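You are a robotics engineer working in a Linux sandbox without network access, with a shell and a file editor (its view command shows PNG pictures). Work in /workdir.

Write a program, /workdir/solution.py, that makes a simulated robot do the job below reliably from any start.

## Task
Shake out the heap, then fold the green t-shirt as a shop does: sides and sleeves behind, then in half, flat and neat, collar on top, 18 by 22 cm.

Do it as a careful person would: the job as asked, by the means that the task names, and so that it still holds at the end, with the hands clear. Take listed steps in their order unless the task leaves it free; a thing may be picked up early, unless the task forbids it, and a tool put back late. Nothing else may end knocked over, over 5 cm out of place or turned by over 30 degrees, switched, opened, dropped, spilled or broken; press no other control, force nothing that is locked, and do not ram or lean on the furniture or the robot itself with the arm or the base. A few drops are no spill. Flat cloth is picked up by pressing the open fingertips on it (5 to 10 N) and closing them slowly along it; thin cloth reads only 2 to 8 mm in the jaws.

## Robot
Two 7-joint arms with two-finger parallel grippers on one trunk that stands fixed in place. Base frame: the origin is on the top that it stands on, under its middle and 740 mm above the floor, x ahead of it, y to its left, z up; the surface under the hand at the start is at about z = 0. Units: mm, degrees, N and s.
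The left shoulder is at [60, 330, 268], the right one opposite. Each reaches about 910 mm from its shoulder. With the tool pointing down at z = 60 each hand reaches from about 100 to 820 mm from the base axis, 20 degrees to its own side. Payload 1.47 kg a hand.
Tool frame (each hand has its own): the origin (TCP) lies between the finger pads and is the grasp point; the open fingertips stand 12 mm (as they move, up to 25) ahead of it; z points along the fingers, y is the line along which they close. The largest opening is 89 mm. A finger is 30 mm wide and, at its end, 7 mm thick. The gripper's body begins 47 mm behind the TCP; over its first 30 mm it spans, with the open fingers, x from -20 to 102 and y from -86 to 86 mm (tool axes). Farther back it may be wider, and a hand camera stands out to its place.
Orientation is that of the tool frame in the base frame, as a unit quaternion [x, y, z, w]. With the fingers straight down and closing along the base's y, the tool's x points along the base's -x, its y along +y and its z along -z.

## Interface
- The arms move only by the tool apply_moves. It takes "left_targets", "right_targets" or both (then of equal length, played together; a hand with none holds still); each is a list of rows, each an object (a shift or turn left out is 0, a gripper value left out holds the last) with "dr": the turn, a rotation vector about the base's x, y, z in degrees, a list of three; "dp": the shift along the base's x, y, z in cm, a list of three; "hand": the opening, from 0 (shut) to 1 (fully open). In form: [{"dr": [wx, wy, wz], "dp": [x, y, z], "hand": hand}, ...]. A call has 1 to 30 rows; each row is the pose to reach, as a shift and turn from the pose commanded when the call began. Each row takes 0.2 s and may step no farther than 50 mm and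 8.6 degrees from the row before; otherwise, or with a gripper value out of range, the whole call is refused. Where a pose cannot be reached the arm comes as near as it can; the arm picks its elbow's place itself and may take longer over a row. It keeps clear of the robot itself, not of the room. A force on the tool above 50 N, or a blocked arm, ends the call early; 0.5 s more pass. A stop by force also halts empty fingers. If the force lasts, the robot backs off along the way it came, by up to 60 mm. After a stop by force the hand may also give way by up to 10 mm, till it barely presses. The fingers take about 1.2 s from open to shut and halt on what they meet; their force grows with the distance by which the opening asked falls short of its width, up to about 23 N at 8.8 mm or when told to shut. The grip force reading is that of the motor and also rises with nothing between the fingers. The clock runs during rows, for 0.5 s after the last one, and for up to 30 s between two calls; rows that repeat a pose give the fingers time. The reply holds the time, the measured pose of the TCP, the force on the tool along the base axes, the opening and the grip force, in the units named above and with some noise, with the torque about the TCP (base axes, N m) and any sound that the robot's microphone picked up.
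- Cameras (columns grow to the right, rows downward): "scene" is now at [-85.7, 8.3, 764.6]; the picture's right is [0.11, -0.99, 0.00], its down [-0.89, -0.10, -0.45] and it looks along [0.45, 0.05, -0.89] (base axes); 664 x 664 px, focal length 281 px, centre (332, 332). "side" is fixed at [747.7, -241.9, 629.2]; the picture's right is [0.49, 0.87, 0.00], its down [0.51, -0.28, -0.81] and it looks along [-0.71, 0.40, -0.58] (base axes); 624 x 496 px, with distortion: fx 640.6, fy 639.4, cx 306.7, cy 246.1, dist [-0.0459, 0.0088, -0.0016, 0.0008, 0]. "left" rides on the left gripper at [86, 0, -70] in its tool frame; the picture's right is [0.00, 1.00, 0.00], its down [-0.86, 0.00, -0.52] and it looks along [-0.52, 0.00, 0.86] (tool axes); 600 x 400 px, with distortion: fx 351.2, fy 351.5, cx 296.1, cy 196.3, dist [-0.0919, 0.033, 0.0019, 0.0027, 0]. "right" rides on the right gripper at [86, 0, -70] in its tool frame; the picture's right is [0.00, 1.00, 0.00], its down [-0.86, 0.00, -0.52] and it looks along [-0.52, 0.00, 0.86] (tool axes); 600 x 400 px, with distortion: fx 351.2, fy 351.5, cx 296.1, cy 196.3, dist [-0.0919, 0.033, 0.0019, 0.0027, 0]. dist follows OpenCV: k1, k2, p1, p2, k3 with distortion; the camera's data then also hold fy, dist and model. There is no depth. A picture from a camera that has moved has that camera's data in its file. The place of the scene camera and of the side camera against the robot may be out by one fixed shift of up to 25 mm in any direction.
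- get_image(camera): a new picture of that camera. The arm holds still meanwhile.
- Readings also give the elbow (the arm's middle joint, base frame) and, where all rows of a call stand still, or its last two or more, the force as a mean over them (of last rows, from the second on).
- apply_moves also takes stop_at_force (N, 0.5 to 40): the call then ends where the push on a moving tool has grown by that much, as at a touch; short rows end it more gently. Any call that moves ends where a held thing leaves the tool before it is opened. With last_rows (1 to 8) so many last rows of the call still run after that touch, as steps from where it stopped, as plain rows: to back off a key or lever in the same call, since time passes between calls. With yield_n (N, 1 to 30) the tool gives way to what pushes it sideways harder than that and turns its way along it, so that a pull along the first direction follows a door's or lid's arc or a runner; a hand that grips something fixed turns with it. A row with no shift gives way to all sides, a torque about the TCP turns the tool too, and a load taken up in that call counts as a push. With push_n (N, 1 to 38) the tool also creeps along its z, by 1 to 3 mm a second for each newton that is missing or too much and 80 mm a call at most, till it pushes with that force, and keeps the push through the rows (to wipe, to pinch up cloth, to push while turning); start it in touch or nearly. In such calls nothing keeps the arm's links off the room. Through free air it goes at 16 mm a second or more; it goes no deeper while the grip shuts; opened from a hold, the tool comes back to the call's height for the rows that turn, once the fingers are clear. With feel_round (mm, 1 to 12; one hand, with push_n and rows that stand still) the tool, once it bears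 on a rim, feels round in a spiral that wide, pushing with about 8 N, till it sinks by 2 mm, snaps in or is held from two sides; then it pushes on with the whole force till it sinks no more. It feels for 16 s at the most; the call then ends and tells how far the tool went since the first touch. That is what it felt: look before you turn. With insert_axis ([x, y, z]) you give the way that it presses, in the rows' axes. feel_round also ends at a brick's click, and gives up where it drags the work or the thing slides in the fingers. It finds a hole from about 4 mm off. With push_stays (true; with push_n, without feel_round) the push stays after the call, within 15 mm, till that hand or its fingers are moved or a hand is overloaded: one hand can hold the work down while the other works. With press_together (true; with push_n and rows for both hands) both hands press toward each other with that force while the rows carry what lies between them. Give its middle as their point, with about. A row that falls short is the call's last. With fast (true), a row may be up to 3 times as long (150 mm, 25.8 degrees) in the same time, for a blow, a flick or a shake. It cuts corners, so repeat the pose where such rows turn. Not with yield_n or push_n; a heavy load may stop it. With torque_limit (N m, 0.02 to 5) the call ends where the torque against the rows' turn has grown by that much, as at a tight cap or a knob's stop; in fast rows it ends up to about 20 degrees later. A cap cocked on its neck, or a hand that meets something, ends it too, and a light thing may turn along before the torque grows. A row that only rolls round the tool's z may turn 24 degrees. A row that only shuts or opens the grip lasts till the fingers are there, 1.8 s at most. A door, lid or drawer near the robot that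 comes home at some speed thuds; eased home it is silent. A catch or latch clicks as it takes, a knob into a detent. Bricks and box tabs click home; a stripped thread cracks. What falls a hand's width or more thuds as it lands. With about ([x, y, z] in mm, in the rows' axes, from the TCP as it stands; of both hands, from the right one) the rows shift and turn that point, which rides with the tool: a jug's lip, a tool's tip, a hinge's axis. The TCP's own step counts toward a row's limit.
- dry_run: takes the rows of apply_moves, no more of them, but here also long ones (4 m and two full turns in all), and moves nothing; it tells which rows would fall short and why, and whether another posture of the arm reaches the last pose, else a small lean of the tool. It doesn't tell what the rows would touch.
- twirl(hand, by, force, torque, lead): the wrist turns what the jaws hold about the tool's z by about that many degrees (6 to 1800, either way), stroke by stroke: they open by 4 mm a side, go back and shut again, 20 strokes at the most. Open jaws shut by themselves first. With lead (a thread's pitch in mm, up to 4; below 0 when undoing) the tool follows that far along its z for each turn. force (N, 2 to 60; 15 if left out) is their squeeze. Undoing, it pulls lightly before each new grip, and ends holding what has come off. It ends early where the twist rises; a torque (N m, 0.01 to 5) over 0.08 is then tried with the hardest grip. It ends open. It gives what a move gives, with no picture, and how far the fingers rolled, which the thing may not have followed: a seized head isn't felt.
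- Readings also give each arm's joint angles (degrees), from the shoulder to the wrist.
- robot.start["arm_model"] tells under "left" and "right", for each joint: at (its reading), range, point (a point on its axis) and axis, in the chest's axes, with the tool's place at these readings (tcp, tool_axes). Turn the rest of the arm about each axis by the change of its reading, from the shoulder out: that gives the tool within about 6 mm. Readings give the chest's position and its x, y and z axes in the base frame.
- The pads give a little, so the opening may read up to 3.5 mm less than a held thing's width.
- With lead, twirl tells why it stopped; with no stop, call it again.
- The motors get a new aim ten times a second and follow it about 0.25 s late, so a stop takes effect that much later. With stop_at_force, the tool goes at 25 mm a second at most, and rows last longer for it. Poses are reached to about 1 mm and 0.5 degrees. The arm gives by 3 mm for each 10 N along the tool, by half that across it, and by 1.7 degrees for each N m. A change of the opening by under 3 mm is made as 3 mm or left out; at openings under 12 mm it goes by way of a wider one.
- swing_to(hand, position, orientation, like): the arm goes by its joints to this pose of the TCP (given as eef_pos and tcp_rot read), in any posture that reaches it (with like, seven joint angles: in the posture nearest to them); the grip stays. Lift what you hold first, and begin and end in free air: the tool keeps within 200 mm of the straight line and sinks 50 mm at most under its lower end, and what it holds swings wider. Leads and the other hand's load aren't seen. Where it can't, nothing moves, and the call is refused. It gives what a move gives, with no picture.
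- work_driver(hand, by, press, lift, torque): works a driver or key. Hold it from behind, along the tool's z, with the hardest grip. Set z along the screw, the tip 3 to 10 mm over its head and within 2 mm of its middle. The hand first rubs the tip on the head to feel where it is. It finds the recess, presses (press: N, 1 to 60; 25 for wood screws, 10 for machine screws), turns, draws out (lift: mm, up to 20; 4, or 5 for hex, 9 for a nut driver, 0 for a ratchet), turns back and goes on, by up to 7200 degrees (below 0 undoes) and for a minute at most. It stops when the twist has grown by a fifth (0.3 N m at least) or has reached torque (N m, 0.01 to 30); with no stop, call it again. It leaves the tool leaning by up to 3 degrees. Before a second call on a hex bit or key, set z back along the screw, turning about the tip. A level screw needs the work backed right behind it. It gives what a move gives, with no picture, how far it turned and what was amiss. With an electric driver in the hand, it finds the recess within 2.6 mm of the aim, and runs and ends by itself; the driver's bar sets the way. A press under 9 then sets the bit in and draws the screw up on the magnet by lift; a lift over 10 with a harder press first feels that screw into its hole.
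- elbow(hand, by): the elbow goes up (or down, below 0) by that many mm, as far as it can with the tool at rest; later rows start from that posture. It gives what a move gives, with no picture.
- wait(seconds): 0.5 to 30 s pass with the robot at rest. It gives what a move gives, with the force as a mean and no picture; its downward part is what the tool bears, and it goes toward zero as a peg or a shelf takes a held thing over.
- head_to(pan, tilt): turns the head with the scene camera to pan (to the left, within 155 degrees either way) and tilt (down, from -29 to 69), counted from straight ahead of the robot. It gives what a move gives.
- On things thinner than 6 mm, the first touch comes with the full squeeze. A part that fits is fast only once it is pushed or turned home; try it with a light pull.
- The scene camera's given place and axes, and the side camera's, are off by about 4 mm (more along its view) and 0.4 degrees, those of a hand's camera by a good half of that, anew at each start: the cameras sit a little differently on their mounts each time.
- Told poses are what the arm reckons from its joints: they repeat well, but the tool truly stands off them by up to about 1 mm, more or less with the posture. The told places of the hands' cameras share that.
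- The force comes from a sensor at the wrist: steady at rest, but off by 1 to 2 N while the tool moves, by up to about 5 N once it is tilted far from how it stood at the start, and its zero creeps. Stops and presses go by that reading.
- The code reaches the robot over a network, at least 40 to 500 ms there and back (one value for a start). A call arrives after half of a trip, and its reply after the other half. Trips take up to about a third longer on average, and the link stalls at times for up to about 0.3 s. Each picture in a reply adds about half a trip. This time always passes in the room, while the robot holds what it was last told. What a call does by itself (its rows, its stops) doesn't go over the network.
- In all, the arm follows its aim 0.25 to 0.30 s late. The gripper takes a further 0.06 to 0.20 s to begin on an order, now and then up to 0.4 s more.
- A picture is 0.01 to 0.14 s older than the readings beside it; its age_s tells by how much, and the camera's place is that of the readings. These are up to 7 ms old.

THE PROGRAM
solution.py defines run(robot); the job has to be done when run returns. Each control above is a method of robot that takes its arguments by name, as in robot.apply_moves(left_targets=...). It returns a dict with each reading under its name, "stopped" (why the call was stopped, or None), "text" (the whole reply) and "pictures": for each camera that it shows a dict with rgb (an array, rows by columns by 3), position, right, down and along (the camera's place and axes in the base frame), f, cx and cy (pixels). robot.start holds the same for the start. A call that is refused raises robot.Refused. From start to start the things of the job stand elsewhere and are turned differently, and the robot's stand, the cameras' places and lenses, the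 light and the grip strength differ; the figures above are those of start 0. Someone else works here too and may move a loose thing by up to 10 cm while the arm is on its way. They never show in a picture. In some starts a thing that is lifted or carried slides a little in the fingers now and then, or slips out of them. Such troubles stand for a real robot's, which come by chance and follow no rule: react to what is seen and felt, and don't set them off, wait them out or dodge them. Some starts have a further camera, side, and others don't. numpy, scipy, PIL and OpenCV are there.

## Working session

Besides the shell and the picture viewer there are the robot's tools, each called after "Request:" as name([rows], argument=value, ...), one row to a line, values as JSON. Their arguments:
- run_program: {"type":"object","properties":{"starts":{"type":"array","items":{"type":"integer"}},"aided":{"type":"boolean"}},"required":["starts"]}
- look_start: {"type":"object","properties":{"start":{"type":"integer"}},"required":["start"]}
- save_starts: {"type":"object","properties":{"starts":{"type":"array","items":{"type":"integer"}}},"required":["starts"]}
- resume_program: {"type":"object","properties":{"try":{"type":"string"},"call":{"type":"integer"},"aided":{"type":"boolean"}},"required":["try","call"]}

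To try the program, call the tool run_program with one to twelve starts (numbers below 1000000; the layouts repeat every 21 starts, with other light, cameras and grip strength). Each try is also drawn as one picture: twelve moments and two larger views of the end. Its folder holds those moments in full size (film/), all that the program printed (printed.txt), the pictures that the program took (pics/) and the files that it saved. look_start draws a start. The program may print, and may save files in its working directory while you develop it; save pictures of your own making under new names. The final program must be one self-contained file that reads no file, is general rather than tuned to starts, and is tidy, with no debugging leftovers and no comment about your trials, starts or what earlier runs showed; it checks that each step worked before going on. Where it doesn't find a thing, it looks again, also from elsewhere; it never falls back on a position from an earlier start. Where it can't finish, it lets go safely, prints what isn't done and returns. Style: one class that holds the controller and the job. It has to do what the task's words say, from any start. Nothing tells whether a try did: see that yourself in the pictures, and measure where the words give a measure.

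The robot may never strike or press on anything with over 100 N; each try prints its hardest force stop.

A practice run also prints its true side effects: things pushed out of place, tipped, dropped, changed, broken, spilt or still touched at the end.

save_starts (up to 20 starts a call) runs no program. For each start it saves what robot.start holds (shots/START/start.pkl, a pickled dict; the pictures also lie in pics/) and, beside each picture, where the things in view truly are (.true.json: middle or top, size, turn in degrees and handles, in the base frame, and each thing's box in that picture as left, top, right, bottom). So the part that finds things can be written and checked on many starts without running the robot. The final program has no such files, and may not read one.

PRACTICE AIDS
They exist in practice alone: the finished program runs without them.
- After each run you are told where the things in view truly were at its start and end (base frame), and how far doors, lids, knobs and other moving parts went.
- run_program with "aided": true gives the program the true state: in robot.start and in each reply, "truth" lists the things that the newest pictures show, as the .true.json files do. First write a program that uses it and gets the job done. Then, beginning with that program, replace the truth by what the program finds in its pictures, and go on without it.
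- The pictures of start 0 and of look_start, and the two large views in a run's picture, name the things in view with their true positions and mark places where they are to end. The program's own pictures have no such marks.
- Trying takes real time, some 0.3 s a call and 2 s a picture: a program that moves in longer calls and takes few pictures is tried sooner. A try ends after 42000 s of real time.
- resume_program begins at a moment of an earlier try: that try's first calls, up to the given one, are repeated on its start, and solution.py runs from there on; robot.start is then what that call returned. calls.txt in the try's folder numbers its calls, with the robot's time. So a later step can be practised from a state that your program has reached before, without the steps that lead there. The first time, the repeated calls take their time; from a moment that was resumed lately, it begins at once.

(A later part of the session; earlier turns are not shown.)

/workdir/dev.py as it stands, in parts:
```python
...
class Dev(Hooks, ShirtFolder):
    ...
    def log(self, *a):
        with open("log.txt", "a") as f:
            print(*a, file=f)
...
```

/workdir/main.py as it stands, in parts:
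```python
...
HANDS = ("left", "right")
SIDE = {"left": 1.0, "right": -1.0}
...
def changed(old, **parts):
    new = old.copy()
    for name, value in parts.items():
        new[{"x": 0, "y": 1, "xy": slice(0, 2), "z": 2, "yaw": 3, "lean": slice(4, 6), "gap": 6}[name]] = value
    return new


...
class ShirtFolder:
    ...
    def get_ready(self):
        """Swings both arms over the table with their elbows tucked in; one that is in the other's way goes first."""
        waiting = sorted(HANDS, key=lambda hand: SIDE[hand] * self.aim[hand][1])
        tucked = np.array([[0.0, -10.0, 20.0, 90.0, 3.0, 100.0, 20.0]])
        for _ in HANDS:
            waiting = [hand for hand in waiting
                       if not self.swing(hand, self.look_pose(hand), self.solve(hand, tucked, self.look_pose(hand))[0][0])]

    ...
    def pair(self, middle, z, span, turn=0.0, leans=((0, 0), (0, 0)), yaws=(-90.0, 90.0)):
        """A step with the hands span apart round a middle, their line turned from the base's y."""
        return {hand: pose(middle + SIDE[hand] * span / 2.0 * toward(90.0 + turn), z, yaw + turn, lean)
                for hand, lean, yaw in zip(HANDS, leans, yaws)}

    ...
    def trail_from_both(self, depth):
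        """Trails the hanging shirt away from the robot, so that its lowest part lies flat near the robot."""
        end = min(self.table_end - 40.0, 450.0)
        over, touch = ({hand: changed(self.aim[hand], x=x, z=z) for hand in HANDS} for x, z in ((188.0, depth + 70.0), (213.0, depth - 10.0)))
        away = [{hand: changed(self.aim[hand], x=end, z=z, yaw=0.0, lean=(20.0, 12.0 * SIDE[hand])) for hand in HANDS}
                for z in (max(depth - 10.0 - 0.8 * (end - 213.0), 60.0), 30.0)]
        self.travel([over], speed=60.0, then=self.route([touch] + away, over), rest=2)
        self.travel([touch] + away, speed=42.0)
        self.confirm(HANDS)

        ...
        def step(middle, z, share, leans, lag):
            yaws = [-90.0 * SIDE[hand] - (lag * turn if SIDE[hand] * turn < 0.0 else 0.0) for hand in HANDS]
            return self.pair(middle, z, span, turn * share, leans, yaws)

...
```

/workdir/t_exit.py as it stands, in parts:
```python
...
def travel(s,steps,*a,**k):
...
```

```bash
cd /workdir && sed -n 720,1200p main.py
```

```text
        span = self.take_hem()
        self.travel([self.pair((380.0, 0.0), 470.0, span)], rest=1)
        turn = -90.0 if self.hanging()[1] > 3500.0 else 90.0
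        if turn < 0.0:
            half, full, end = np.array([((0, 12), (25, 22)), ((0, 39), (25, 24)), ((0, 8), (4, 0))], float)
        else:
            half, full, end = np.array([((6, 0), (3, 0)), ((0, 28), (0, 0)), ((0, 0), (-14, 0))], float)

        def step(middle, z, share, leans, lag):
            yaws = [-90.0 * SIDE[hand] - (lag * turn if SIDE[hand] * turn < 0.0 else 0.0) for hand in HANDS]
            return self.pair(middle, z, span, turn * share, leans, yaws)

        x, y = self.LAYX, 180.0
        swing = [step((380.0 + (x - 365.0) * f * f, (y - 445.0) * f), 470.0 - 25.0 * f, f,
                      2.0 * f * half if f <= 0.5 else half + (full - half) * (2.0 * f - 1.0), 0.15 * f * f) for f in np.linspace(0, 1, 7)[1:]]
        down = [step((x + aside, y - 25.0 - z), z, 1.0, end + share * (full - end), 0.05 + 0.1 * share)
                for aside, z, share in ((8.0, 400.0, 0.9), (70.0, 190.0, 0.4), (66.0, 100.0, 0.2))]
        x += 66.0
        down += [step((x, y - 25.0), 15.0, 1.0, end, 0.05), step((x, y), 8.0, 1.0, end, 0.05)]
        self.prepare(swing + down)
        self.move(swing, speed=48.0, rest=1)
        self.move(down, speed=40.0)
        self.confirm(HANDS)
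        self.release(dict.fromkeys(HANDS, (0.0, 30.0)), 22.0)
        self.travel([step((400.0, 110.0), 130.0, 0.8, ((6, 0), (6, 0)), 0.25), self.pair((390.0, 20.0), 300.0, 320.0, 0.4 * turn)])

    # ------------------------------------------------------------ folding

    def lies_flat(self):
        origin, axes, misfit = self.locate(-HALF_BODY)
        sleeve = -((self.cloth_points() - origin) @ axes[0]).min() - HALF_BODY
        print("flat?", origin.round(), axes[0].round(3), round(misfit, 1), round(sleeve), self.print.sum() * CELL ** 2)
        return misfit < 7.5 and abs(axes[0, 1]) < 0.25 and sleeve > 25.0 and self.print.sum() * CELL ** 2 < 2000.0

    def near_fold(self):
        """The origin and axes of the shirt with one side folded in, where that fold lies and whether it is sound."""
        origin, axes, misfit = self.locate(-WIDTH / 2.0)
        points, ups = self.cloth_points(), np.arange(90.0, 321.0, 10.0)
        edges = -self.extent((points - origin) @ axes.T, (-1, 0), ups)
        slope, edge = stats.theilslopes(edges, ups - ups.mean())[:2]
        turned = np.array([unit((1.0, -slope)), unit((slope, 1.0))]) @ axes
        origin = origin + ups.mean() * (axes[1] - turned[1])
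        beyond = edge - ((points - origin) @ turned[0]).min()
        print("one side?", origin.round(), axes[0].round(3), round(misfit, 1), round(edge), round(slope, 3), round(beyond))
        return origin, turned, edge, misfit < 7.5 and abs(edge + WIDTH / 2.0) < 16.0 and abs(slope) < 0.08 and beyond < 22.0

    def lies_half_folded(self):
        return self.near_fold()[3]

    def lies_as_strip(self):
        _, _, size, fill = self.rectangle()
        print("strip?", size.round(), round(fill, 2))
        return abs(size[0] - WIDTH - 3.0) < 20.0 and abs(size[1] - SHIRT_LENGTH - 8.0) < 25.0 and fill > 0.83

    def lies_folded(self, slack=15.0):
        _, _, size, fill = self.rectangle()
        print("folded?", size.round(), round(fill, 2), self.print.sum() * CELL ** 2)
        return np.abs(size - (WIDTH, LENGTH) - 4.0).max() < slack and fill > 1.0 - slack / 120.0 and self.print.sum() * CELL ** 2 > 8000.0

    def fold_side(self, side, origin, axes, line, middle_x):
        """Draws the shirt by one side until its middle lies at middle_x, then folds that side and its sleeve in at the line."""
        own = (self.cloth_points() - origin) @ axes.T
        hem = -np.median(self.extent(own, (0, -1), side * np.array([110.0, 125.0, 140.0])))
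        corner = np.array([side * np.median(self.extent(own, (side, 0), hem + np.array([9.0, 17.0, 25.0]))), hem + 17.0])
        x = (origin + own @ axes)[:, 0]
        upper = own[(own[:, 1] > 0.55 * SHIRT_LENGTH) & (x < self.table_end - 14.0)]
        tip = upper[np.argsort(upper @ (side, 0.5))[-6:]].mean(axis=0) + (side * 2.0, self.SEAM)
        pull = max(side * (middle_x - (origin + 330.0 * axes[1])[0]), 0.0) + (BITE + SPARE) / 2.0
        inward = -side * axes[0]
        grips = {hand: self.grip_pose(hand, origin + spot @ axes, inward, bite, -90.0 * SIDE[hand])
                 for hand, spot, bite in (("left", corner, BITE), ("right", tip, self.SBITE))}
        leans = {(-1.0, "left"): ((8, -10), (16, -6), (22, 0), (20, 0)), (-1.0, "right"): ((30, -4), (32, 5), (28, 8), (20, 0)),
                 (1.0, "left"): ((0, 0), (0, 0), (-8, -4), (-12, -8)), (1.0, "right"): ((-16, 0), (-12, 0), (-8, 4), (-12, 8))}
        ends = {"left": 13.0, "right": 17.0 if side < 0.0 else self.ZREL}

        def turn_over(grips):
            steps = [{}, {}, {}, {}]
            for hand, p in grips.items():
                across, up = (p[:2] + p[6] / 2.0 * inward - origin) @ axes.T
                flap = side * (across - line)
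                way = ((flap, 10.0), (0.45 * flap, 8.0 + 0.5 * flap), (-0.4 * flap, 12.0 + 0.6 * flap), (-flap - 17.0, ends[hand]))
                for step, (out, z), lean in zip(steps, way, leans[side, hand]):
                    step[hand] = pose(origin + (line + side * (pull + out), up) @ axes, z, p[3], lean)
            return steps

        edges = {hand: inward for hand, p in grips.items() if p[0] < self.table_end - 25.0}
        steps = turn_over(self.pinch(grips, edges, turn_over(grips)))
        self.move(steps[:1], speed=25.0)
        self.move(steps[1:], speed=25.0)
        self.confirm(HANDS)
        self.note()
        self.release({hand: self.SWEEP * inward for hand in HANDS}, self.OPEN)

    def fold_near_side(self):
        origin, axes, _ = self.locate(-HALF_BODY)
        self.fold_side(-1.0, origin, axes, -WIDTH / 2.0, 300.0)

    def draw_in(self, origin, axes, edge, distance):
        """Draws the shirt toward the robot by its folded edge."""
        grips = {hand: self.grip_pose(hand, origin + (edge, up) @ axes, axes[0], BITE, -90.0 * SIDE[hand])
                 for hand, up in (("left", 45.0), ("right", 340.0))}
        distance = min(distance, min(p[0] for p in grips.values()) - 80.0)
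        drawn = {hand: changed(p, xy=p[:2] - (distance, 0.0), z=9.0, lean=(10.0, -12.0 * SIDE[hand]), gap=0.0) for hand, p in grips.items()}
        self.pinch(grips, dict.fromkeys(HANDS, axes[0]), [drawn])
        self.move([drawn], speed=25.0)
        self.confirm(HANDS)
        self.release(dict.fromkeys(HANDS, (0.0, 0.0)), 30.0)

    def fold_far_side(self):
        origin, axes, edge, _ = self.near_fold()
        overhang = (origin + HALF_OUTLINE @ axes)[:, 0].max() + 16.0 - self.table_end
        if overhang > self.DRAW:
            self.draw_in(origin, axes, edge, overhang)
            self.survey()
            origin, axes, edge, sound = self.near_fold()
            if not sound:
                raise Trouble("the first fold has come apart")
        self.fold_side(1.0, origin, axes, edge + WIDTH - 2.0, min(self.table_end - 108.0, 320.0))

    def fold_in_half(self):
        """Carries the collar end over onto the hem."""
        middle, axes, _, _ = self.rectangle()
        own = (self.cloth_points() - middle) @ axes.T
        centre = np.mean(np.percentile(own[:, 0], (2, 98)))
        hem = -np.median(self.extent(own, (0, -1), centre + np.arange(-70.0, 71.0, 20.0)))
        leans = self.HLEANS
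        grips = {}
        for hand in HANDS:
            across = centre + self.HACROSS * SIDE[hand]
            shoulder = np.median(self.extent(own, (0, 1), across + np.array([-8.0, 0.0, 8.0])))
            grip = self.grip_pose(hand, middle + (across, shoulder) @ axes, -axes[1], self.HBITE, 0.0 if hand == "left" else 180.0)
            grips[hand] = changed(grip, z=1.0, lean=leans[hand][0])

        def turn_over(grips):
            steps = [{}, {}, {}]
            for hand, p in grips.items():
                across, start = (p[:2] - p[6] / 2.0 * axes[1] - middle) @ axes.T
                end = hem + own[:, 1].max() - start - 6.0
                for step, (share, z), lean in zip(steps, ((0.25, 146.0), (0.65, 159.0), (1.0, self.HZ)), leans[hand][1:]):
                    step[hand] = pose(middle + (across, start + share * (end - start)) @ axes, z, p[3], lean)
            return steps

        self.travel([{"right": pose((400.0, -170.0), 260.0, 90.0, gap=grips["right"][6])},
                     {"right": changed(grips["right"], x=grips["right"][0] + 35.0, y=-170.0, z=100.0, lean=(8, 0))}])
        high = {"left": changed(grips["left"], x=grips["left"][0] + 70.0, y=-150.0, z=120.0, lean=(14, 0))}
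        steps = turn_over(self.pinch(grips, dict.fromkeys(HANDS, -axes[1]), turn_over(grips), high=high))
        self.move(steps[:2], speed=30.0)
        self.note()
        self.move(steps[2:], speed=30.0)
        self.confirm(HANDS)
        self.note()
        self.release({hand: -self.HSWEEP * axes[1] for hand in HANDS}, self.OPEN)
        self.travel([{"left": pose((440.0, 220.0), 130.0, 0.0, (0, 10), 46.0), "right": pose((260.0, 0.0), 130.0, 150.0, gap=46.0)}])

    def pat(self, spots=None):
        """Pats the packet flat along its fold, across its middle and along its collar end."""
        middle, axes, size, _ = self.rectangle()
        steps, end = [], size[1] / 2.0 - 22.0
        for spot in spots or ((56.0, end), (0.0, end), (-56.0, end), (-35.0, 10.0), (35.0, 10.0), (55.0, -end), (-55.0, -end)):
            over = pose(middle + spot @ axes, 70.0, gap=30.0)
            steps += [{"right": changed(over, z=z)} for z in (70.0, 35.0, 10.0, 10.0, 70.0)]
        self.travel([{"left": pose((450.0, 300.0), 470.0), "right": changed(steps[0]["right"], y=-80.0, z=180.0)}, steps[0]], then=steps[1:])
        self.travel(steps[1:], speed=45.0)

    # ------------------------------------------------------------ the job

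    def work(self):
        """Goes through the stages and looks at the result of each.

        A stage that has changed nothing is tried once more; where the shirt has come to lie wrongly, all begins anew.
        """
        stages = (("shaking out", self.open_up, self.find_hem),
                  ("laying flat", self.lay_out, self.lies_flat),
                  ("folding the near side", self.fold_near_side, self.lies_half_folded),
                  ("folding the far side", self.fold_far_side, self.lies_as_strip),
                  ("folding in half", self.fold_in_half, lambda: self.lies_folded(25.0)),
                  ("patting flat", self.pat, self.lies_folded))
        self.get_ready()
        self.survey()
        done, repeated = 0, False
        while done < len(stages):
            name, act, worked = stages[done]
            try:
                act()
                self.survey()
            except Trouble as trouble:
                print("Trouble in %s: %s." % (name, trouble))
                self.put_down()
                self.survey()
            if worked():
                done, repeated = done + 1, False
            elif done and not repeated and stages[done - 1][2]():
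                repeated = True
            elif self.state["time_s"] < PATIENCE_S:
                print("%s did not work; beginning anew." % name.capitalize())
                done, repeated = 0, False
            else:
                raise Trouble("%s did not work, and there is no time to begin anew" % name)

    def run(self):
        try:
            self.work()
            print("The shirt is folded.")
        except Trouble as trouble:
            print("The shirt is not folded: %s." % trouble)
            with contextlib.suppress(Trouble):
                self.put_down()
```

```bash
cd /workdir && cat dev.py && cat t_mc.py && cat fakebot.py
```

```text
import os, time
class Stop(Exception): pass
H1 = {"left": ((9, -5), (21, -5), (19, 5), (16, 25)), "right": ((0, -5), (10, 0), (3, 2), (-8, 12))}
H2 = {"left": ((8, -5), (17, -5), (15, 5), (13, 25)), "right": ((4, -5), (12, 0), (5, 2), (-8, 12))}
class Hooks:
    LAYX, SEAM, SBITE, ZREL, SWEEP, OPEN, DRAW = 325., -6., 24., 30., 30., 28., 12.
    HLEANS, HACROSS, HBITE, HZ, HSWEEP = H2, 65., 24., 22., 45.
class Dev(Hooks, ShirtFolder):
    truth = None
    PATSTRIP, CAP = False, 420.
    def log(self, *a):
        with open("log.txt", "a") as f:
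            print(*a, file=f)
    def call(self, name, **arguments):
        if self.state["time_s"] > self.CAP: raise Stop()
        t = time.time(); s = super().call(name, **arguments)
        import sys
        who = [f for f in (sys._getframe(k).f_code.co_name for k in range(1, 6)) if f not in ("move", "travel", "swing", "call")][0]
        extra = [l for l in s["text"].split("\n") if not l.startswith(("left_", "right_", "time", "chest", "head", "stop")) and "allow a turn" not in l]
        self.log("%-14s %s real %.0f t %.1f %s %s" % (who, name[:5], time.time() - t, s["time_s"], (s["stopped"] or "")[:110], extra or ""),
                 *["%s %s F%s w%.1f el%s" % (h[0], self.measured(h)[:6].round().astype(int).tolist(), s[h + "_contact_force"], s[h + "_gripper_width"],
                                             np.round(s[h + "_elbow"]).astype(int).tolist()) for h in HANDS])
        return s
    def picture(self, camera):
        reply = self.robot.get_image(camera=camera)
        t = (reply.get("truth") or [None])[0]
        if t:
            self.truth = t
            self.log("   truth", camera, np.array(t["own_corners"]).astype(int).tolist(), t["neck"], t["lies_open"], t["top_z"], np.array(t["corners"]).astype(int)[:, :2].tolist())
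        return dict(reply["pictures"][camera], name=camera)
    def note(self):
        for c in HANDS: self.robot.get_image(camera=c)
        self.picture("side" if "side" in self.robot.start["pictures"] else "scene")
    def hanging(self):
        out = super().hanging(); self.log("   hanging", out)
        if self.truth:
            C = np.array(self.truth["own_corners"], float)
            self.log("   held", {h: set(np.flatnonzero(np.linalg.norm(C - self.aim[h][:3], axis=1) < 75).tolist()) for h in HANDS}, "low", int(np.argmin(C[:, 2])), "span", round(self.aim["left"][1] - self.aim["right"][1]))
        return out
    def find_hem(self, **k):
        out = super().find_hem(**k); self.log("   hem", out); return out
    def edge_error(self, hand, *a):
        e = super().edge_error(hand, *a); self.log("   edge_error", hand, e); return e
    def pinch(self, grips, *a, **k):
        self.log("   pinch", {h: p.round().tolist() for h, p in grips.items()}); return super().pinch(grips, *a, **k)
    def put_down(self):
        import sys; self.log("   PUT DOWN", sys.exc_info()[1]); super().put_down()
    def pat(self, spots=None):
        self.CAP += 30; self.note(); super().pat(spots)
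        if spots is None:
            p = pose(self.rectangle()[0], 70., gap=30.)
            self.travel([{"right": p}, {"right": changed(p, z=35.)}, {"right": changed(p, z=10.)}], speed=45., rest=2); self.travel([{"right": p}])
    def fold_in_half(self):
        if self.PATSTRIP:
            self.pat(((65., -170.), (65., -50.), (50., 90.), (0., 110.), (-50., 90.), (-65., -50.), (-65., -170.))); self.survey()
        super().fold_in_half()

VARIANTS = {0: dict(), 1: dict(LAYX=305.), 2: dict(PATSTRIP=True), 3: dict(HLEANS=H1, HACROSS=58.), 4: dict(LAYX=305., PATSTRIP=True), 5: dict()}
def run(robot):
    n = int(os.getcwd().split("start")[-1]); f = Dev(robot)
    for k, v in VARIANTS[n % 6].items(): setattr(f, k, v)
    try:
        f.run()
    except Stop:
        print("capped")
    finally:
        f.note(); print("table end", f.table_end)
import sys,traceback,collections,time
import numpy as np, cv2
import solution as S
from fakebot import Fake
WHOLE=np.vstack([S.HALF_OUTLINE,S.HALF_OUTLINE[-2:0:-1]*(-1,1)])
class Fail(Exception): pass
class T(getattr(S,'Hooks',object).__class__('H',(getattr(S,'Hooks',object),),{}),S.ShirtFolder):
    def edge_error(s,*a): return s.rng.uniform(-5,5)
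    def note(s): pass
    def poly(s,P):
        m=np.zeros(s.X.shape,np.uint8); c=((np.array(P)-(s.X[0,0],s.Y[0,0]))/S.CELL)[:,::-1]; cv2.fillPoly(m,[np.round(c).astype(np.int32)],1); s.cloth=m>0; s.seen=(s.X<s.table_end)&(s.X>50); s.cloth&=s.seen; s.print=s.cloth&(s.folded)
    def survey(s,hands=S.HANDS):
        s.withdraw(hands); s.robot.t+=.5*len(hands)
        if s.shape is not None: s.poly(s.shape)
    def pick_up(s):
        s.picks+=1
        if s.picks>1: s.why=s.why or 'restart'; raise Fail()
        r=s.rng; c=np.array([r.uniform(230,s.table_end-130),r.uniform(-110,110)]); a=np.arange(14)*360/14+r.uniform(0,360)
        s.poly([c+(80 if k%2 else r.uniform(90,135))*S.toward(t) for k,t in enumerate(a)]); return super().pick_up()
    def trail_from_one(s,h):
        super().trail_from_one(h); r=s.rng; g=S.SIDE[h]; tip=np.array([320+r.uniform(-50,50),g*(-150+r.uniform(-40,100))]); d=90*g+r.uniform(-50,50)
        s.shape=[tip,tip+90*S.toward(d-40),s.aim[h][:2],tip+90*S.toward(d+40)][::1]
    def hanging(s):
        s.robot.t+=.5
        return s.rng.uniform(200,400),s.rng.choice([0,9000])
    def stretch(s):
        s.robot.span=s.rng.uniform(290,460); return super().stretch()
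    def trail_from_both(s,d):
        super().trail_from_both(d); r=s.rng; s.loops-=1
        if s.loops==0:
            c=np.array([205+r.uniform(-25,40),r.uniform(-40,40)]); t=r.uniform(-15,15); u=S.toward(t); v=S.toward(t+90)
            s.shape=[c+157*v,c+157*v+200*u,c-157*v+200*u,c-157*v]
        else:
            tip=np.array([205+r.uniform(-30,50),r.uniform(-130,130)]); d=r.uniform(-35,35)
            s.shape=[tip,tip+120*S.toward(d-45),s.aim['right'][:2]*.8+tip*.2,s.aim['left'][:2]*.8+tip*.2,tip+120*S.toward(d+45)]
    def release(s,away,*a):
        s.last=dict(s.aim); return super().release(away,*a)
    def lay_out(s):
        super().lay_out(); r=s.rng; t=r.uniform(-4,4); s.A=np.array([S.toward(t),S.toward(t-90)]); s.O=np.array([(s.last['left'][0]+s.last['right'][0])/2+r.uniform(-10,10),200+r.uniform(-14,14)])
        W=WHOLE.copy()
        if r.random()<.4: W[:,0]=np.maximum(W[:,0],-200)
        s.shape=s.O+W@s.A
    def fold_side(s,side,origin,axes,line,mx):
        super().fold_side(side,origin,axes,line,mx)
        s.O=s.O+((s.last['left'][:2]-s.O)@s.A[0]-(side*(180-138)-side*(12+4*side)))*s.A[0]
        s.W=WHOLE.copy(); s.W[:,0]=np.clip(s.W[:,0],-90,90 if side>0 else 999); s.shape=s.O+s.W@s.A
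    def draw_in(s,origin,axes,edge,d):
        super().draw_in(origin,axes,edge,d); s.O=s.O-(d+12,0); s.shape=s.O+s.W@s.A
    def fold_in_half(s):
        super().fold_in_half(); s.shape=s.O+np.array([(-90,0),(90,0),(90,220),(-90,220)])@s.A; s.folded=True
    def put_down(s):
        tb=sys.exc_info()[2]
        if tb: s.where=[f.name for f in traceback.extract_tb(tb)][1:-1]; s.why=str(sys.exc_info()[1]); s.at={h:p.round().astype(int).tolist() for h,p in s.aim.items()}
        super().put_down()
    def get_ready(s):
        s.readies+=1; super().get_ready()
def trial(seed,verbose=False,**hooks):
    rng=np.random.default_rng(seed); r=Fake(seed%21); f=T(r); f.rng=rng; f.table_end=float(rng.choice([435,455,500,505])); f.loops=int(rng.integers(1,4)); f.folded=False; f.picks=f.readies=0
    f.shape=[(250,-50),(350,-50),(350,50),(250,50)]; f.why=f.where=f.at=None
    if hasattr(S,'VARIANTS'):
        for k,v in S.VARIANTS[seed%len(S.VARIANTS)].items(): setattr(f,k,v)
    import io,contextlib
    o=io.StringIO()
    try:
        with contextlib.redirect_stdout(o): f.run()
    except S.Trouble as e:
        print(seed,'UNCAUGHT',e,[x.name for x in traceback.extract_tb(sys.exc_info()[2])][2:-1])
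    except Fail: pass
    print(seed,f.table_end,'t %.0f calls %d'%(r.t,r.calls),{k:round(float(v)) for k,v in r.worst.items()},'ready',f.readies,*( (f.why,f.where,f.at) if f.why else ('ok',)),flush=True)
    if verbose or f.why=='restart': print(o.getvalue())
if __name__=='__main__':
    for k in range(int(sys.argv[1]),int(sys.argv[2])): trial(k,len(sys.argv)>3)
"""Kinematic stand-in for the robot: checks row limits and plays min-norm IK."""
import pickle,numpy as np
from scipy.spatial.transform import Rotation
import solution as S
class Fake:
    class Refused(Exception): pass
    def __init__(s,n):
        s.start=pickle.load(open(f'/workdir/shots/{n}/start.pkl','rb'))
        s.c=S.ShirtFolder(s); s.q={h:s.c.joints(h) for h in S.HANDS}; s.t=0; s.w={h:89. for h in S.HANDS}; s.calls=0; s.span=400
        s.cmd={h:(np.array(s.start[h+'_eef_pos']),Rotation.from_quat(s.start[h+'_tcp_rot'])) for h in S.HANDS}
        s.worst=dict(miss=0,room=99,arms=999)
    def reply(s,stopped=None):
        r=dict(s.start); r['time_s']=s.t; r['stopped']=stopped; r['text']='time'; r['truth']=None; s.calls+=1
        for h in S.HANDS:
            t,R,p,a=s.c.forward(h,s.q[h][None]); r[h+'_eef_pos']=t[0].tolist(); r[h+'_tcp_rot']=Rotation.from_matrix(R[0]).as_quat().tolist()
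            r[h+'_joint angles']=s.q[h].tolist(); r[h+'_elbow']=p[0,3].tolist(); r[h+'_gripper_width']=max(s.w[h],4.); r[h+'_contact_force']=[0,0,0]
        return r
    def ik(s,h,q,tcp,turn):
        f=S.tool_frame; S.tool_frame=lambda p:(tcp,turn)
        try: q,m=s.c.solve(h,q[None],None)
        finally: S.tool_frame=f
        return q[0],m[0]
    def apply_moves(s,left_targets=None,right_targets=None,fast=False,stop_at_force=None,**k):
        T={h:t for h,t in (('left',left_targets),('right',right_targets)) if t}; n=len(next(iter(T.values()))); assert 0<n<=30 and all(len(t)==n for t in T.values())
        base=dict(s.cmd); w=s.worst
        for i in range(n):
            for h,t in T.items():
                tcp=base[h][0]+10*np.array(t[i]['dp']); turn=Rotation.from_rotvec(t[i].get('dr',[0,0,0]),degrees=True)*base[h][1]
                d=np.linalg.norm(tcp-s.cmd[h][0]); a=np.degrees((turn*s.cmd[h][1].inv()).magnitude()); m=3 if fast else 1
                assert d<=50*m and a<=8.6*m, f'row {i} {h} {d} {a}'
                s.q[h],_=s.ik(h,s.q[h],(tcp+s.cmd[h][0])/2,Rotation.concatenate([turn,s.cmd[h][1]]).mean()); s.cmd[h]=(tcp,turn); s.q[h],miss=s.ik(h,s.q[h],tcp,turn); s.w[h]=t[i]['hand']*89
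                w['miss']=max(w['miss'],miss); w['room']=min(w['room'],s.c.room(h,s.q[h][None])[0])
            w['arms']=min(w['arms'],s.c.clearance(*[s.c.body(h,s.q[h][None]) for h in S.HANDS])[0])
            s.t+=0.4 if stop_at_force else 0.2
            if stop_at_force and np.linalg.norm(s.cmd['left'][0]-s.cmd['right'][0])>s.span: s.t+=.7; return s.reply('force')
        s.t+=0.7
        return s.reply()
    def swing_to(s,hand,position,orientation,like):
        s.cmd[hand]=(np.array(position),Rotation.from_quat(orientation)); s.q[hand],m=s.ik(hand,np.array(like),*s.cmd[hand]); s.t+=2; return s.reply()
```

```bash
cd /workdir && cp main.py main_013.py && cp dev.py dev_013.py && python - <<'EOF'
import re
s=open('main.py').read()
def rep(a,b):
    global s
    assert s.count(a)==1,(s.count(a),a)
    s=s.replace(a,b)

# 1 lay
rep('''        x, y = self.LAYX, 180.0
        swing = [step((380.0 + (x - 365.0) * f * f, (y - 445.0) * f), 470.0 - 25.0 * f, f,''',
'''        x, y = min(self.table_end - 122.0, 385.0), 180.0
        touch = max(x - 60.0, 305.0)
        swing = [step((380.0 + (touch - 373.0) * f * f, (y - 445.0) * f), 470.0 - 25.0 * f, f,''')
rep('''        down = [step((x + aside, y - 25.0 - z), z, 1.0, end + share * (full - end), 0.05 + 0.1 * share)
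                for aside, z, share in ((8.0, 400.0, 0.9), (70.0, 190.0, 0.4), (66.0, 100.0, 0.2))]
        x += 66.0
''','''        down = [step((ahead, y - 25.0 - z), z, 1.0, end + share * (full - end), 0.05 + 0.1 * share)
                for ahead, z, share in ((touch, 400.0, 0.9), (x + 4.0, 190.0, 0.4), (x, 100.0, 0.2))]
''')
# 5 exit
rep('''        self.travel([step((400.0, 110.0), 130.0, 0.8, ((6, 0), (6, 0)), 0.25), self.pair((390.0, 20.0), 300.0, 320.0, 0.4 * turn)])
''','''        self.travel([{hand: changed(self.aim[hand], x=self.aim[hand][0] + 20.0, z=140.0) for hand in HANDS}])
        self.get_ready()
''')
# 2 trail
rep('''        end = min(self.table_end - 40.0, 450.0)
        over, touch = ({hand: changed(self.aim[hand], x=x, z=z) for hand in HANDS} for x, z in ((188.0, depth + 70.0), (213.0, depth - 10.0)))
        away = [{hand: changed(self.aim[hand], x=end, z=z, yaw=0.0, lean=(20.0, 12.0 * SIDE[hand])) for hand in HANDS}
                for z in (max(depth - 10.0 - 0.8 * (end - 213.0), 60.0), 30.0)]
''','''        end = self.table_end - 127.0
        over, touch = ({hand: changed(self.aim[hand], x=x, z=z) for hand in HANDS} for x, z in ((188.0, depth + 70.0), (213.0, depth - 10.0)))
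        away = [{hand: changed(self.aim[hand], x=x, z=z, yaw=0.0, lean=(20.0, 12.0 * SIDE[hand])) for hand in HANDS}
                for x, z in ((end, max(depth - 10.0 - 0.8 * (end - 213.0), 60.0)), (end + 32.0, 30.0))]
''')
open('main.py','w').write(s)
EOF
cat t_exit.py | head -60; cat t_hem5.py; ls runs | tail -30
```

```text
import sys,numpy as np, t_mc, fakebot, solution as S
np.set_printoptions(linewidth=200,suppress=True,precision=0)
T=t_mc.T; old=T.travel
def travel(s,steps,*a,**k):
    if sys._getframe(1).f_code.co_name=='lay_out' and len(steps)==2:
        rows=s.rows(s.route(steps),35.,15.)
        for h in S.HANDS:
            q=s.joints(h)[None]; Q=[q]
            for sw in (-6,-3,3,6): Q.append(s.solve(h,q,s.aim[h],swivel=np.array([sw]))[0])
            q=np.vstack(Q); print(h,'start',q[0],file=sys.stderr)
            for p in rows[h][1:]: q,_=s.solve(h,q,p)
            print(np.c_[q,s.forward(h,q)[2][:,3]],file=sys.stderr)
    return old(s,steps,*a,**k)
T.travel=travel
for k in sys.argv[1:]: t_mc.trial(int(k))
import pickle,sys,re
from util import *
import solution as S
from fakebot import Fake
f=S.ShirtFolder(Fake(0)); ims=[]
def loose(s,slack):
    ring,best=s.rim(),(np.inf,None); tips=[t for t in s.tips() if t[2]<.38+slack/150]
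    for k,(a,ia,_) in enumerate(tips):
        for b,ib,_ in tips[:k]:
            span,al=np.linalg.norm(b-a),S.unit(b-a); up=np.array([-al[1],al[0]]); up*=np.sign(up@(ia+ib)); askew=abs(S.heading(up))
            if askew>20 or abs(span-310)>21+slack: continue
            hem,sides=(np.linalg.norm(l[:,None]-ring[None],axis=2).min(1) for l in (np.linspace(a,b,16),np.vstack([np.linspace(c,c+75*up,6) for c in (a,b)])))
            d=hem.mean()+sides.mean()
            if hem.max()<np.interp(askew,(6,14),(26,15))+slack and sides.max()<22+slack and d<best[0]: best=(d,(a,b,up),span,hem.max(),sides.max(),askew)
    return best
for run,x,f.cloth,f.seen,f.print,f.table_end in pickle.load(open('v/trailed.pkl','rb')):
    a,b=loose(f,0),loose(f,float(sys.argv[1]))
    if b[1] and not a[1]:
        im=top(load(x),120,510,-280,280,1.8,4,False); label(im,run[2:].replace('start','')+' '+os.path.basename(x)[:3])
        for p in b[1][:2]: cv2.circle(im,(int((280-p[1])/1.8),int((510-p[0])/1.8)),3,(0,0,255),-1)
        cv2.putText(im,'d%.0f L%.0f h%.0f s%.0f a%.0f'%(b[0],*b[2:]),(2,208),0,.5,(0,0,255),1); ims.append(im)
sheet(ims,5,'v/a.png')
007_start13
007_start15
007_start3
007_start8
008_start0
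008_start12
008_start14
008_start15
008_start3
008_start9
009_start106
009_start107
009_start109
009_start110
009_start112
009_start115
010_start109
011_start106
012_start120
012_start121
012_start122
012_start123
012_start124
012_start125
013_start127
013_start130
013_start150
013_start153
013_start158
013_start167
```

```bash
cd /workdir && ls runs/013_start153 && head -c 1200 runs/013_start153/calls.txt && python - <<'EOF'
import glob,re,numpy as np
for f in sorted(glob.glob('runs/01[23]_*/log.txt')):
    out=[]
    for l in open(f):
        if l.startswith(('withdraw','get_ready')):
            m=re.findall(r'([lr]) \[([^\]]*)\] F\[[^\]]*\] w\S+ el\[([^\]]*)\]',l)
            for h,p,e in m:
                p=np.array(p.split(','),float); e=np.array(e.split(','),int)
                if abs(p[0]-430)<3 and abs(p[2]-430)<3: out.append('%s%d,%d'%(h,e[0],abs(e[1])))
    print(f,' '.join(out)); print()
EOF
```

```text
calls.txt
film
film.png
log.txt
pics
printed.txt
solution.py
1 4.0 s swing_to
2 7.8 s swing_to
3 10.2 s apply_moves
4 10.4 s get_image
5 10.9 s get_image
6 13.3 s apply_moves
7 15.6 s apply_moves
8 17.6 s apply_moves
9 23.6 s apply_moves
10 26.1 s apply_moves
11 29.4 s apply_moves
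12 34.3 s apply_moves
13 36.6 s apply_moves
14 36.9 s get_image
15 39.9 s apply_moves
16 41.5 s apply_moves
17 47.6 s apply_moves
18 49.8 s apply_moves
19 53.2 s apply_moves
20 54.2 s apply_moves
21 57.4 s apply_moves
22 57.6 s get_image
23 60.7 s apply_moves
24 64.3 s apply_moves
25 66.8 s apply_moves
26 69.6 s apply_moves
27 69.9 s get_image
28 72.6 s apply_moves
29 74.2 s apply_moves
30 77.0 s apply_moves
31 79.3 s apply_moves
32 83.5 s apply_moves
33 84.5 s apply_moves
34 88.5 s apply_moves
35 88.7 s get_image
36 91.9 s apply_moves
37 96.3 s apply_moves
38 99.0 s apply_moves
39 101.1 s apply_moves
40 101.3 s get_image
41 103.6 s apply_moves
42 105.3 s apply_moves
43 107.3 s apply_moves
44 109.7 s apply_moves
45 113.6 s apply_moves
46 114.7 s apply_moves
47 117.8 s apply_moves
48 118.1 s get_image
49 120.9 s apply_moves
50 125.2 s apply_moves
51 127.7 s apply_moves
52 130.5 s apply_moves
53 130.8 s get_image
54 134.4 s apply_moves
55 136.5 s apply_moves
56 136.7runs/012_start120/log.txt l56,316 l56,316 r59,315 l56,316 r59,315 l56,313 r57,316 l57,316 r58,315 l57,317 r54,303 l57,317 r54,303 l59,318 r54,303 r55,305 l58,319 l60,319 r54,305 r55,306 l56,314 l55,314 r54,305 r56,310

runs/012_start121/log.txt l57,315 l57,315 r57,314 l57,315 r57,314 l56,313 r58,315 l58,314 r58,318 l54,311 l56,311 r59,318 l57,312 r57,313 l57,312 r58,316 l52,299 r49,300 l56,304 r54,309

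runs/012_start122/log.txt l58,315 l57,315 r55,313 l57,315 r55,313 r57,313 l56,314 r57,313 l57,313 r57,313 r58,313 l57,314 r59,316 l59,315 r58,318 l58,316 r57,317 l60,320 l61,319 r54,307 l56,316 r52,299 l58,316 r58,315 l56,317

runs/012_start123/log.txt r56,316 l56,314 r56,316 l56,314 r56,316 r56,313 l57,311 r53,311 l57,316 l58,316 r52,302 l52,303 r53,297 l56,312 r59,315 l55,313 r54,306 l54,307 r55,314

runs/012_start124/log.txt l57,316 l57,316 r55,311 l57,316 r55,311 r55,311 l58,314 r62,323 r61,323 l55,304 l55,305 r56,312 l56,307 r56,307 l57,313 r59,318 l53,300 r52,300 l56,309 r53,307 l51,297 r52,301 l52,296 r52,301

runs/012_start125/log.txt r58,315 l55,310 r58,315 l55,310 r58,315 r58,313 l57,315 r59,318 l55,304 l56,305 r55,303 l62,318 r57,317 l54,307 r59,322 l53,309 r53,302 l55,314 r55,309 l46,279 r53,304 l57,314 r52,304

runs/013_start127/log.txt l58,316 l58,316 r58,312 l58,316 r57,312 l57,313 r57,315 l56,316 l57,314 r48,287 r50,288 l56,317 r56,312 l53,303 r56,312 l54,307 r57,310 l54,305 r56,311

runs/013_start130/log.txt l56,315 l56,315 r58,316 l56,315 r58,316 l56,313 l56,313 r56,313 l56,313 r57,313 l57,314 r55,312 l57,313 r57,316 l57,313 r57,318 l56,310 r55,315 l54,306 r57,316 l51,299 l53,301 r60,315 l53,303 r59,315 l53,301 r59,316

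runs/013_start150/log.txt l57,316 l57,316 r55,311 l57,316 r55,311 l56,313 r55,316 l57,315 r58,315 l54,313 r52,296 l56,313 r52,296 l57,313 r52,296

runs/013_start153/log.txt r56,316 l56,310 r57,316 l55,310 r56,316 l55,311 r57,315 l56,318 r59,317 l57,320 r59,317 l55,309 r77,354 l53,300 r75,353 l53,301 r75,353 l52,302 r57,313 l53,303 r58,310 l58,315 r58,312 l56,317

runs/013_start158/log.txt l56,312 l56,312 r56,310 l56,312 r56,310 r56,313 l57,315 r56,316 l58,316 r60,317 l57,314 r60,317 l56,311 r52,298 l58,318 r57,313 l55,307 r53,305 l57,312 r57,314 l57,313 r54,300 l55,306 r58,313 r57,313 l54,311 r57,317 l55,307

runs/013_start167/log.txt r56,315 l57,311 r56,315 l57,311 r56,315 r57,313 l59,314 r56,313 l58,317 r58,315 l59,318 r56,314 l60,320 r56,310 l58,321 r57,311 l54,309 r56,308 r56,308 l56,314 r57,318
```

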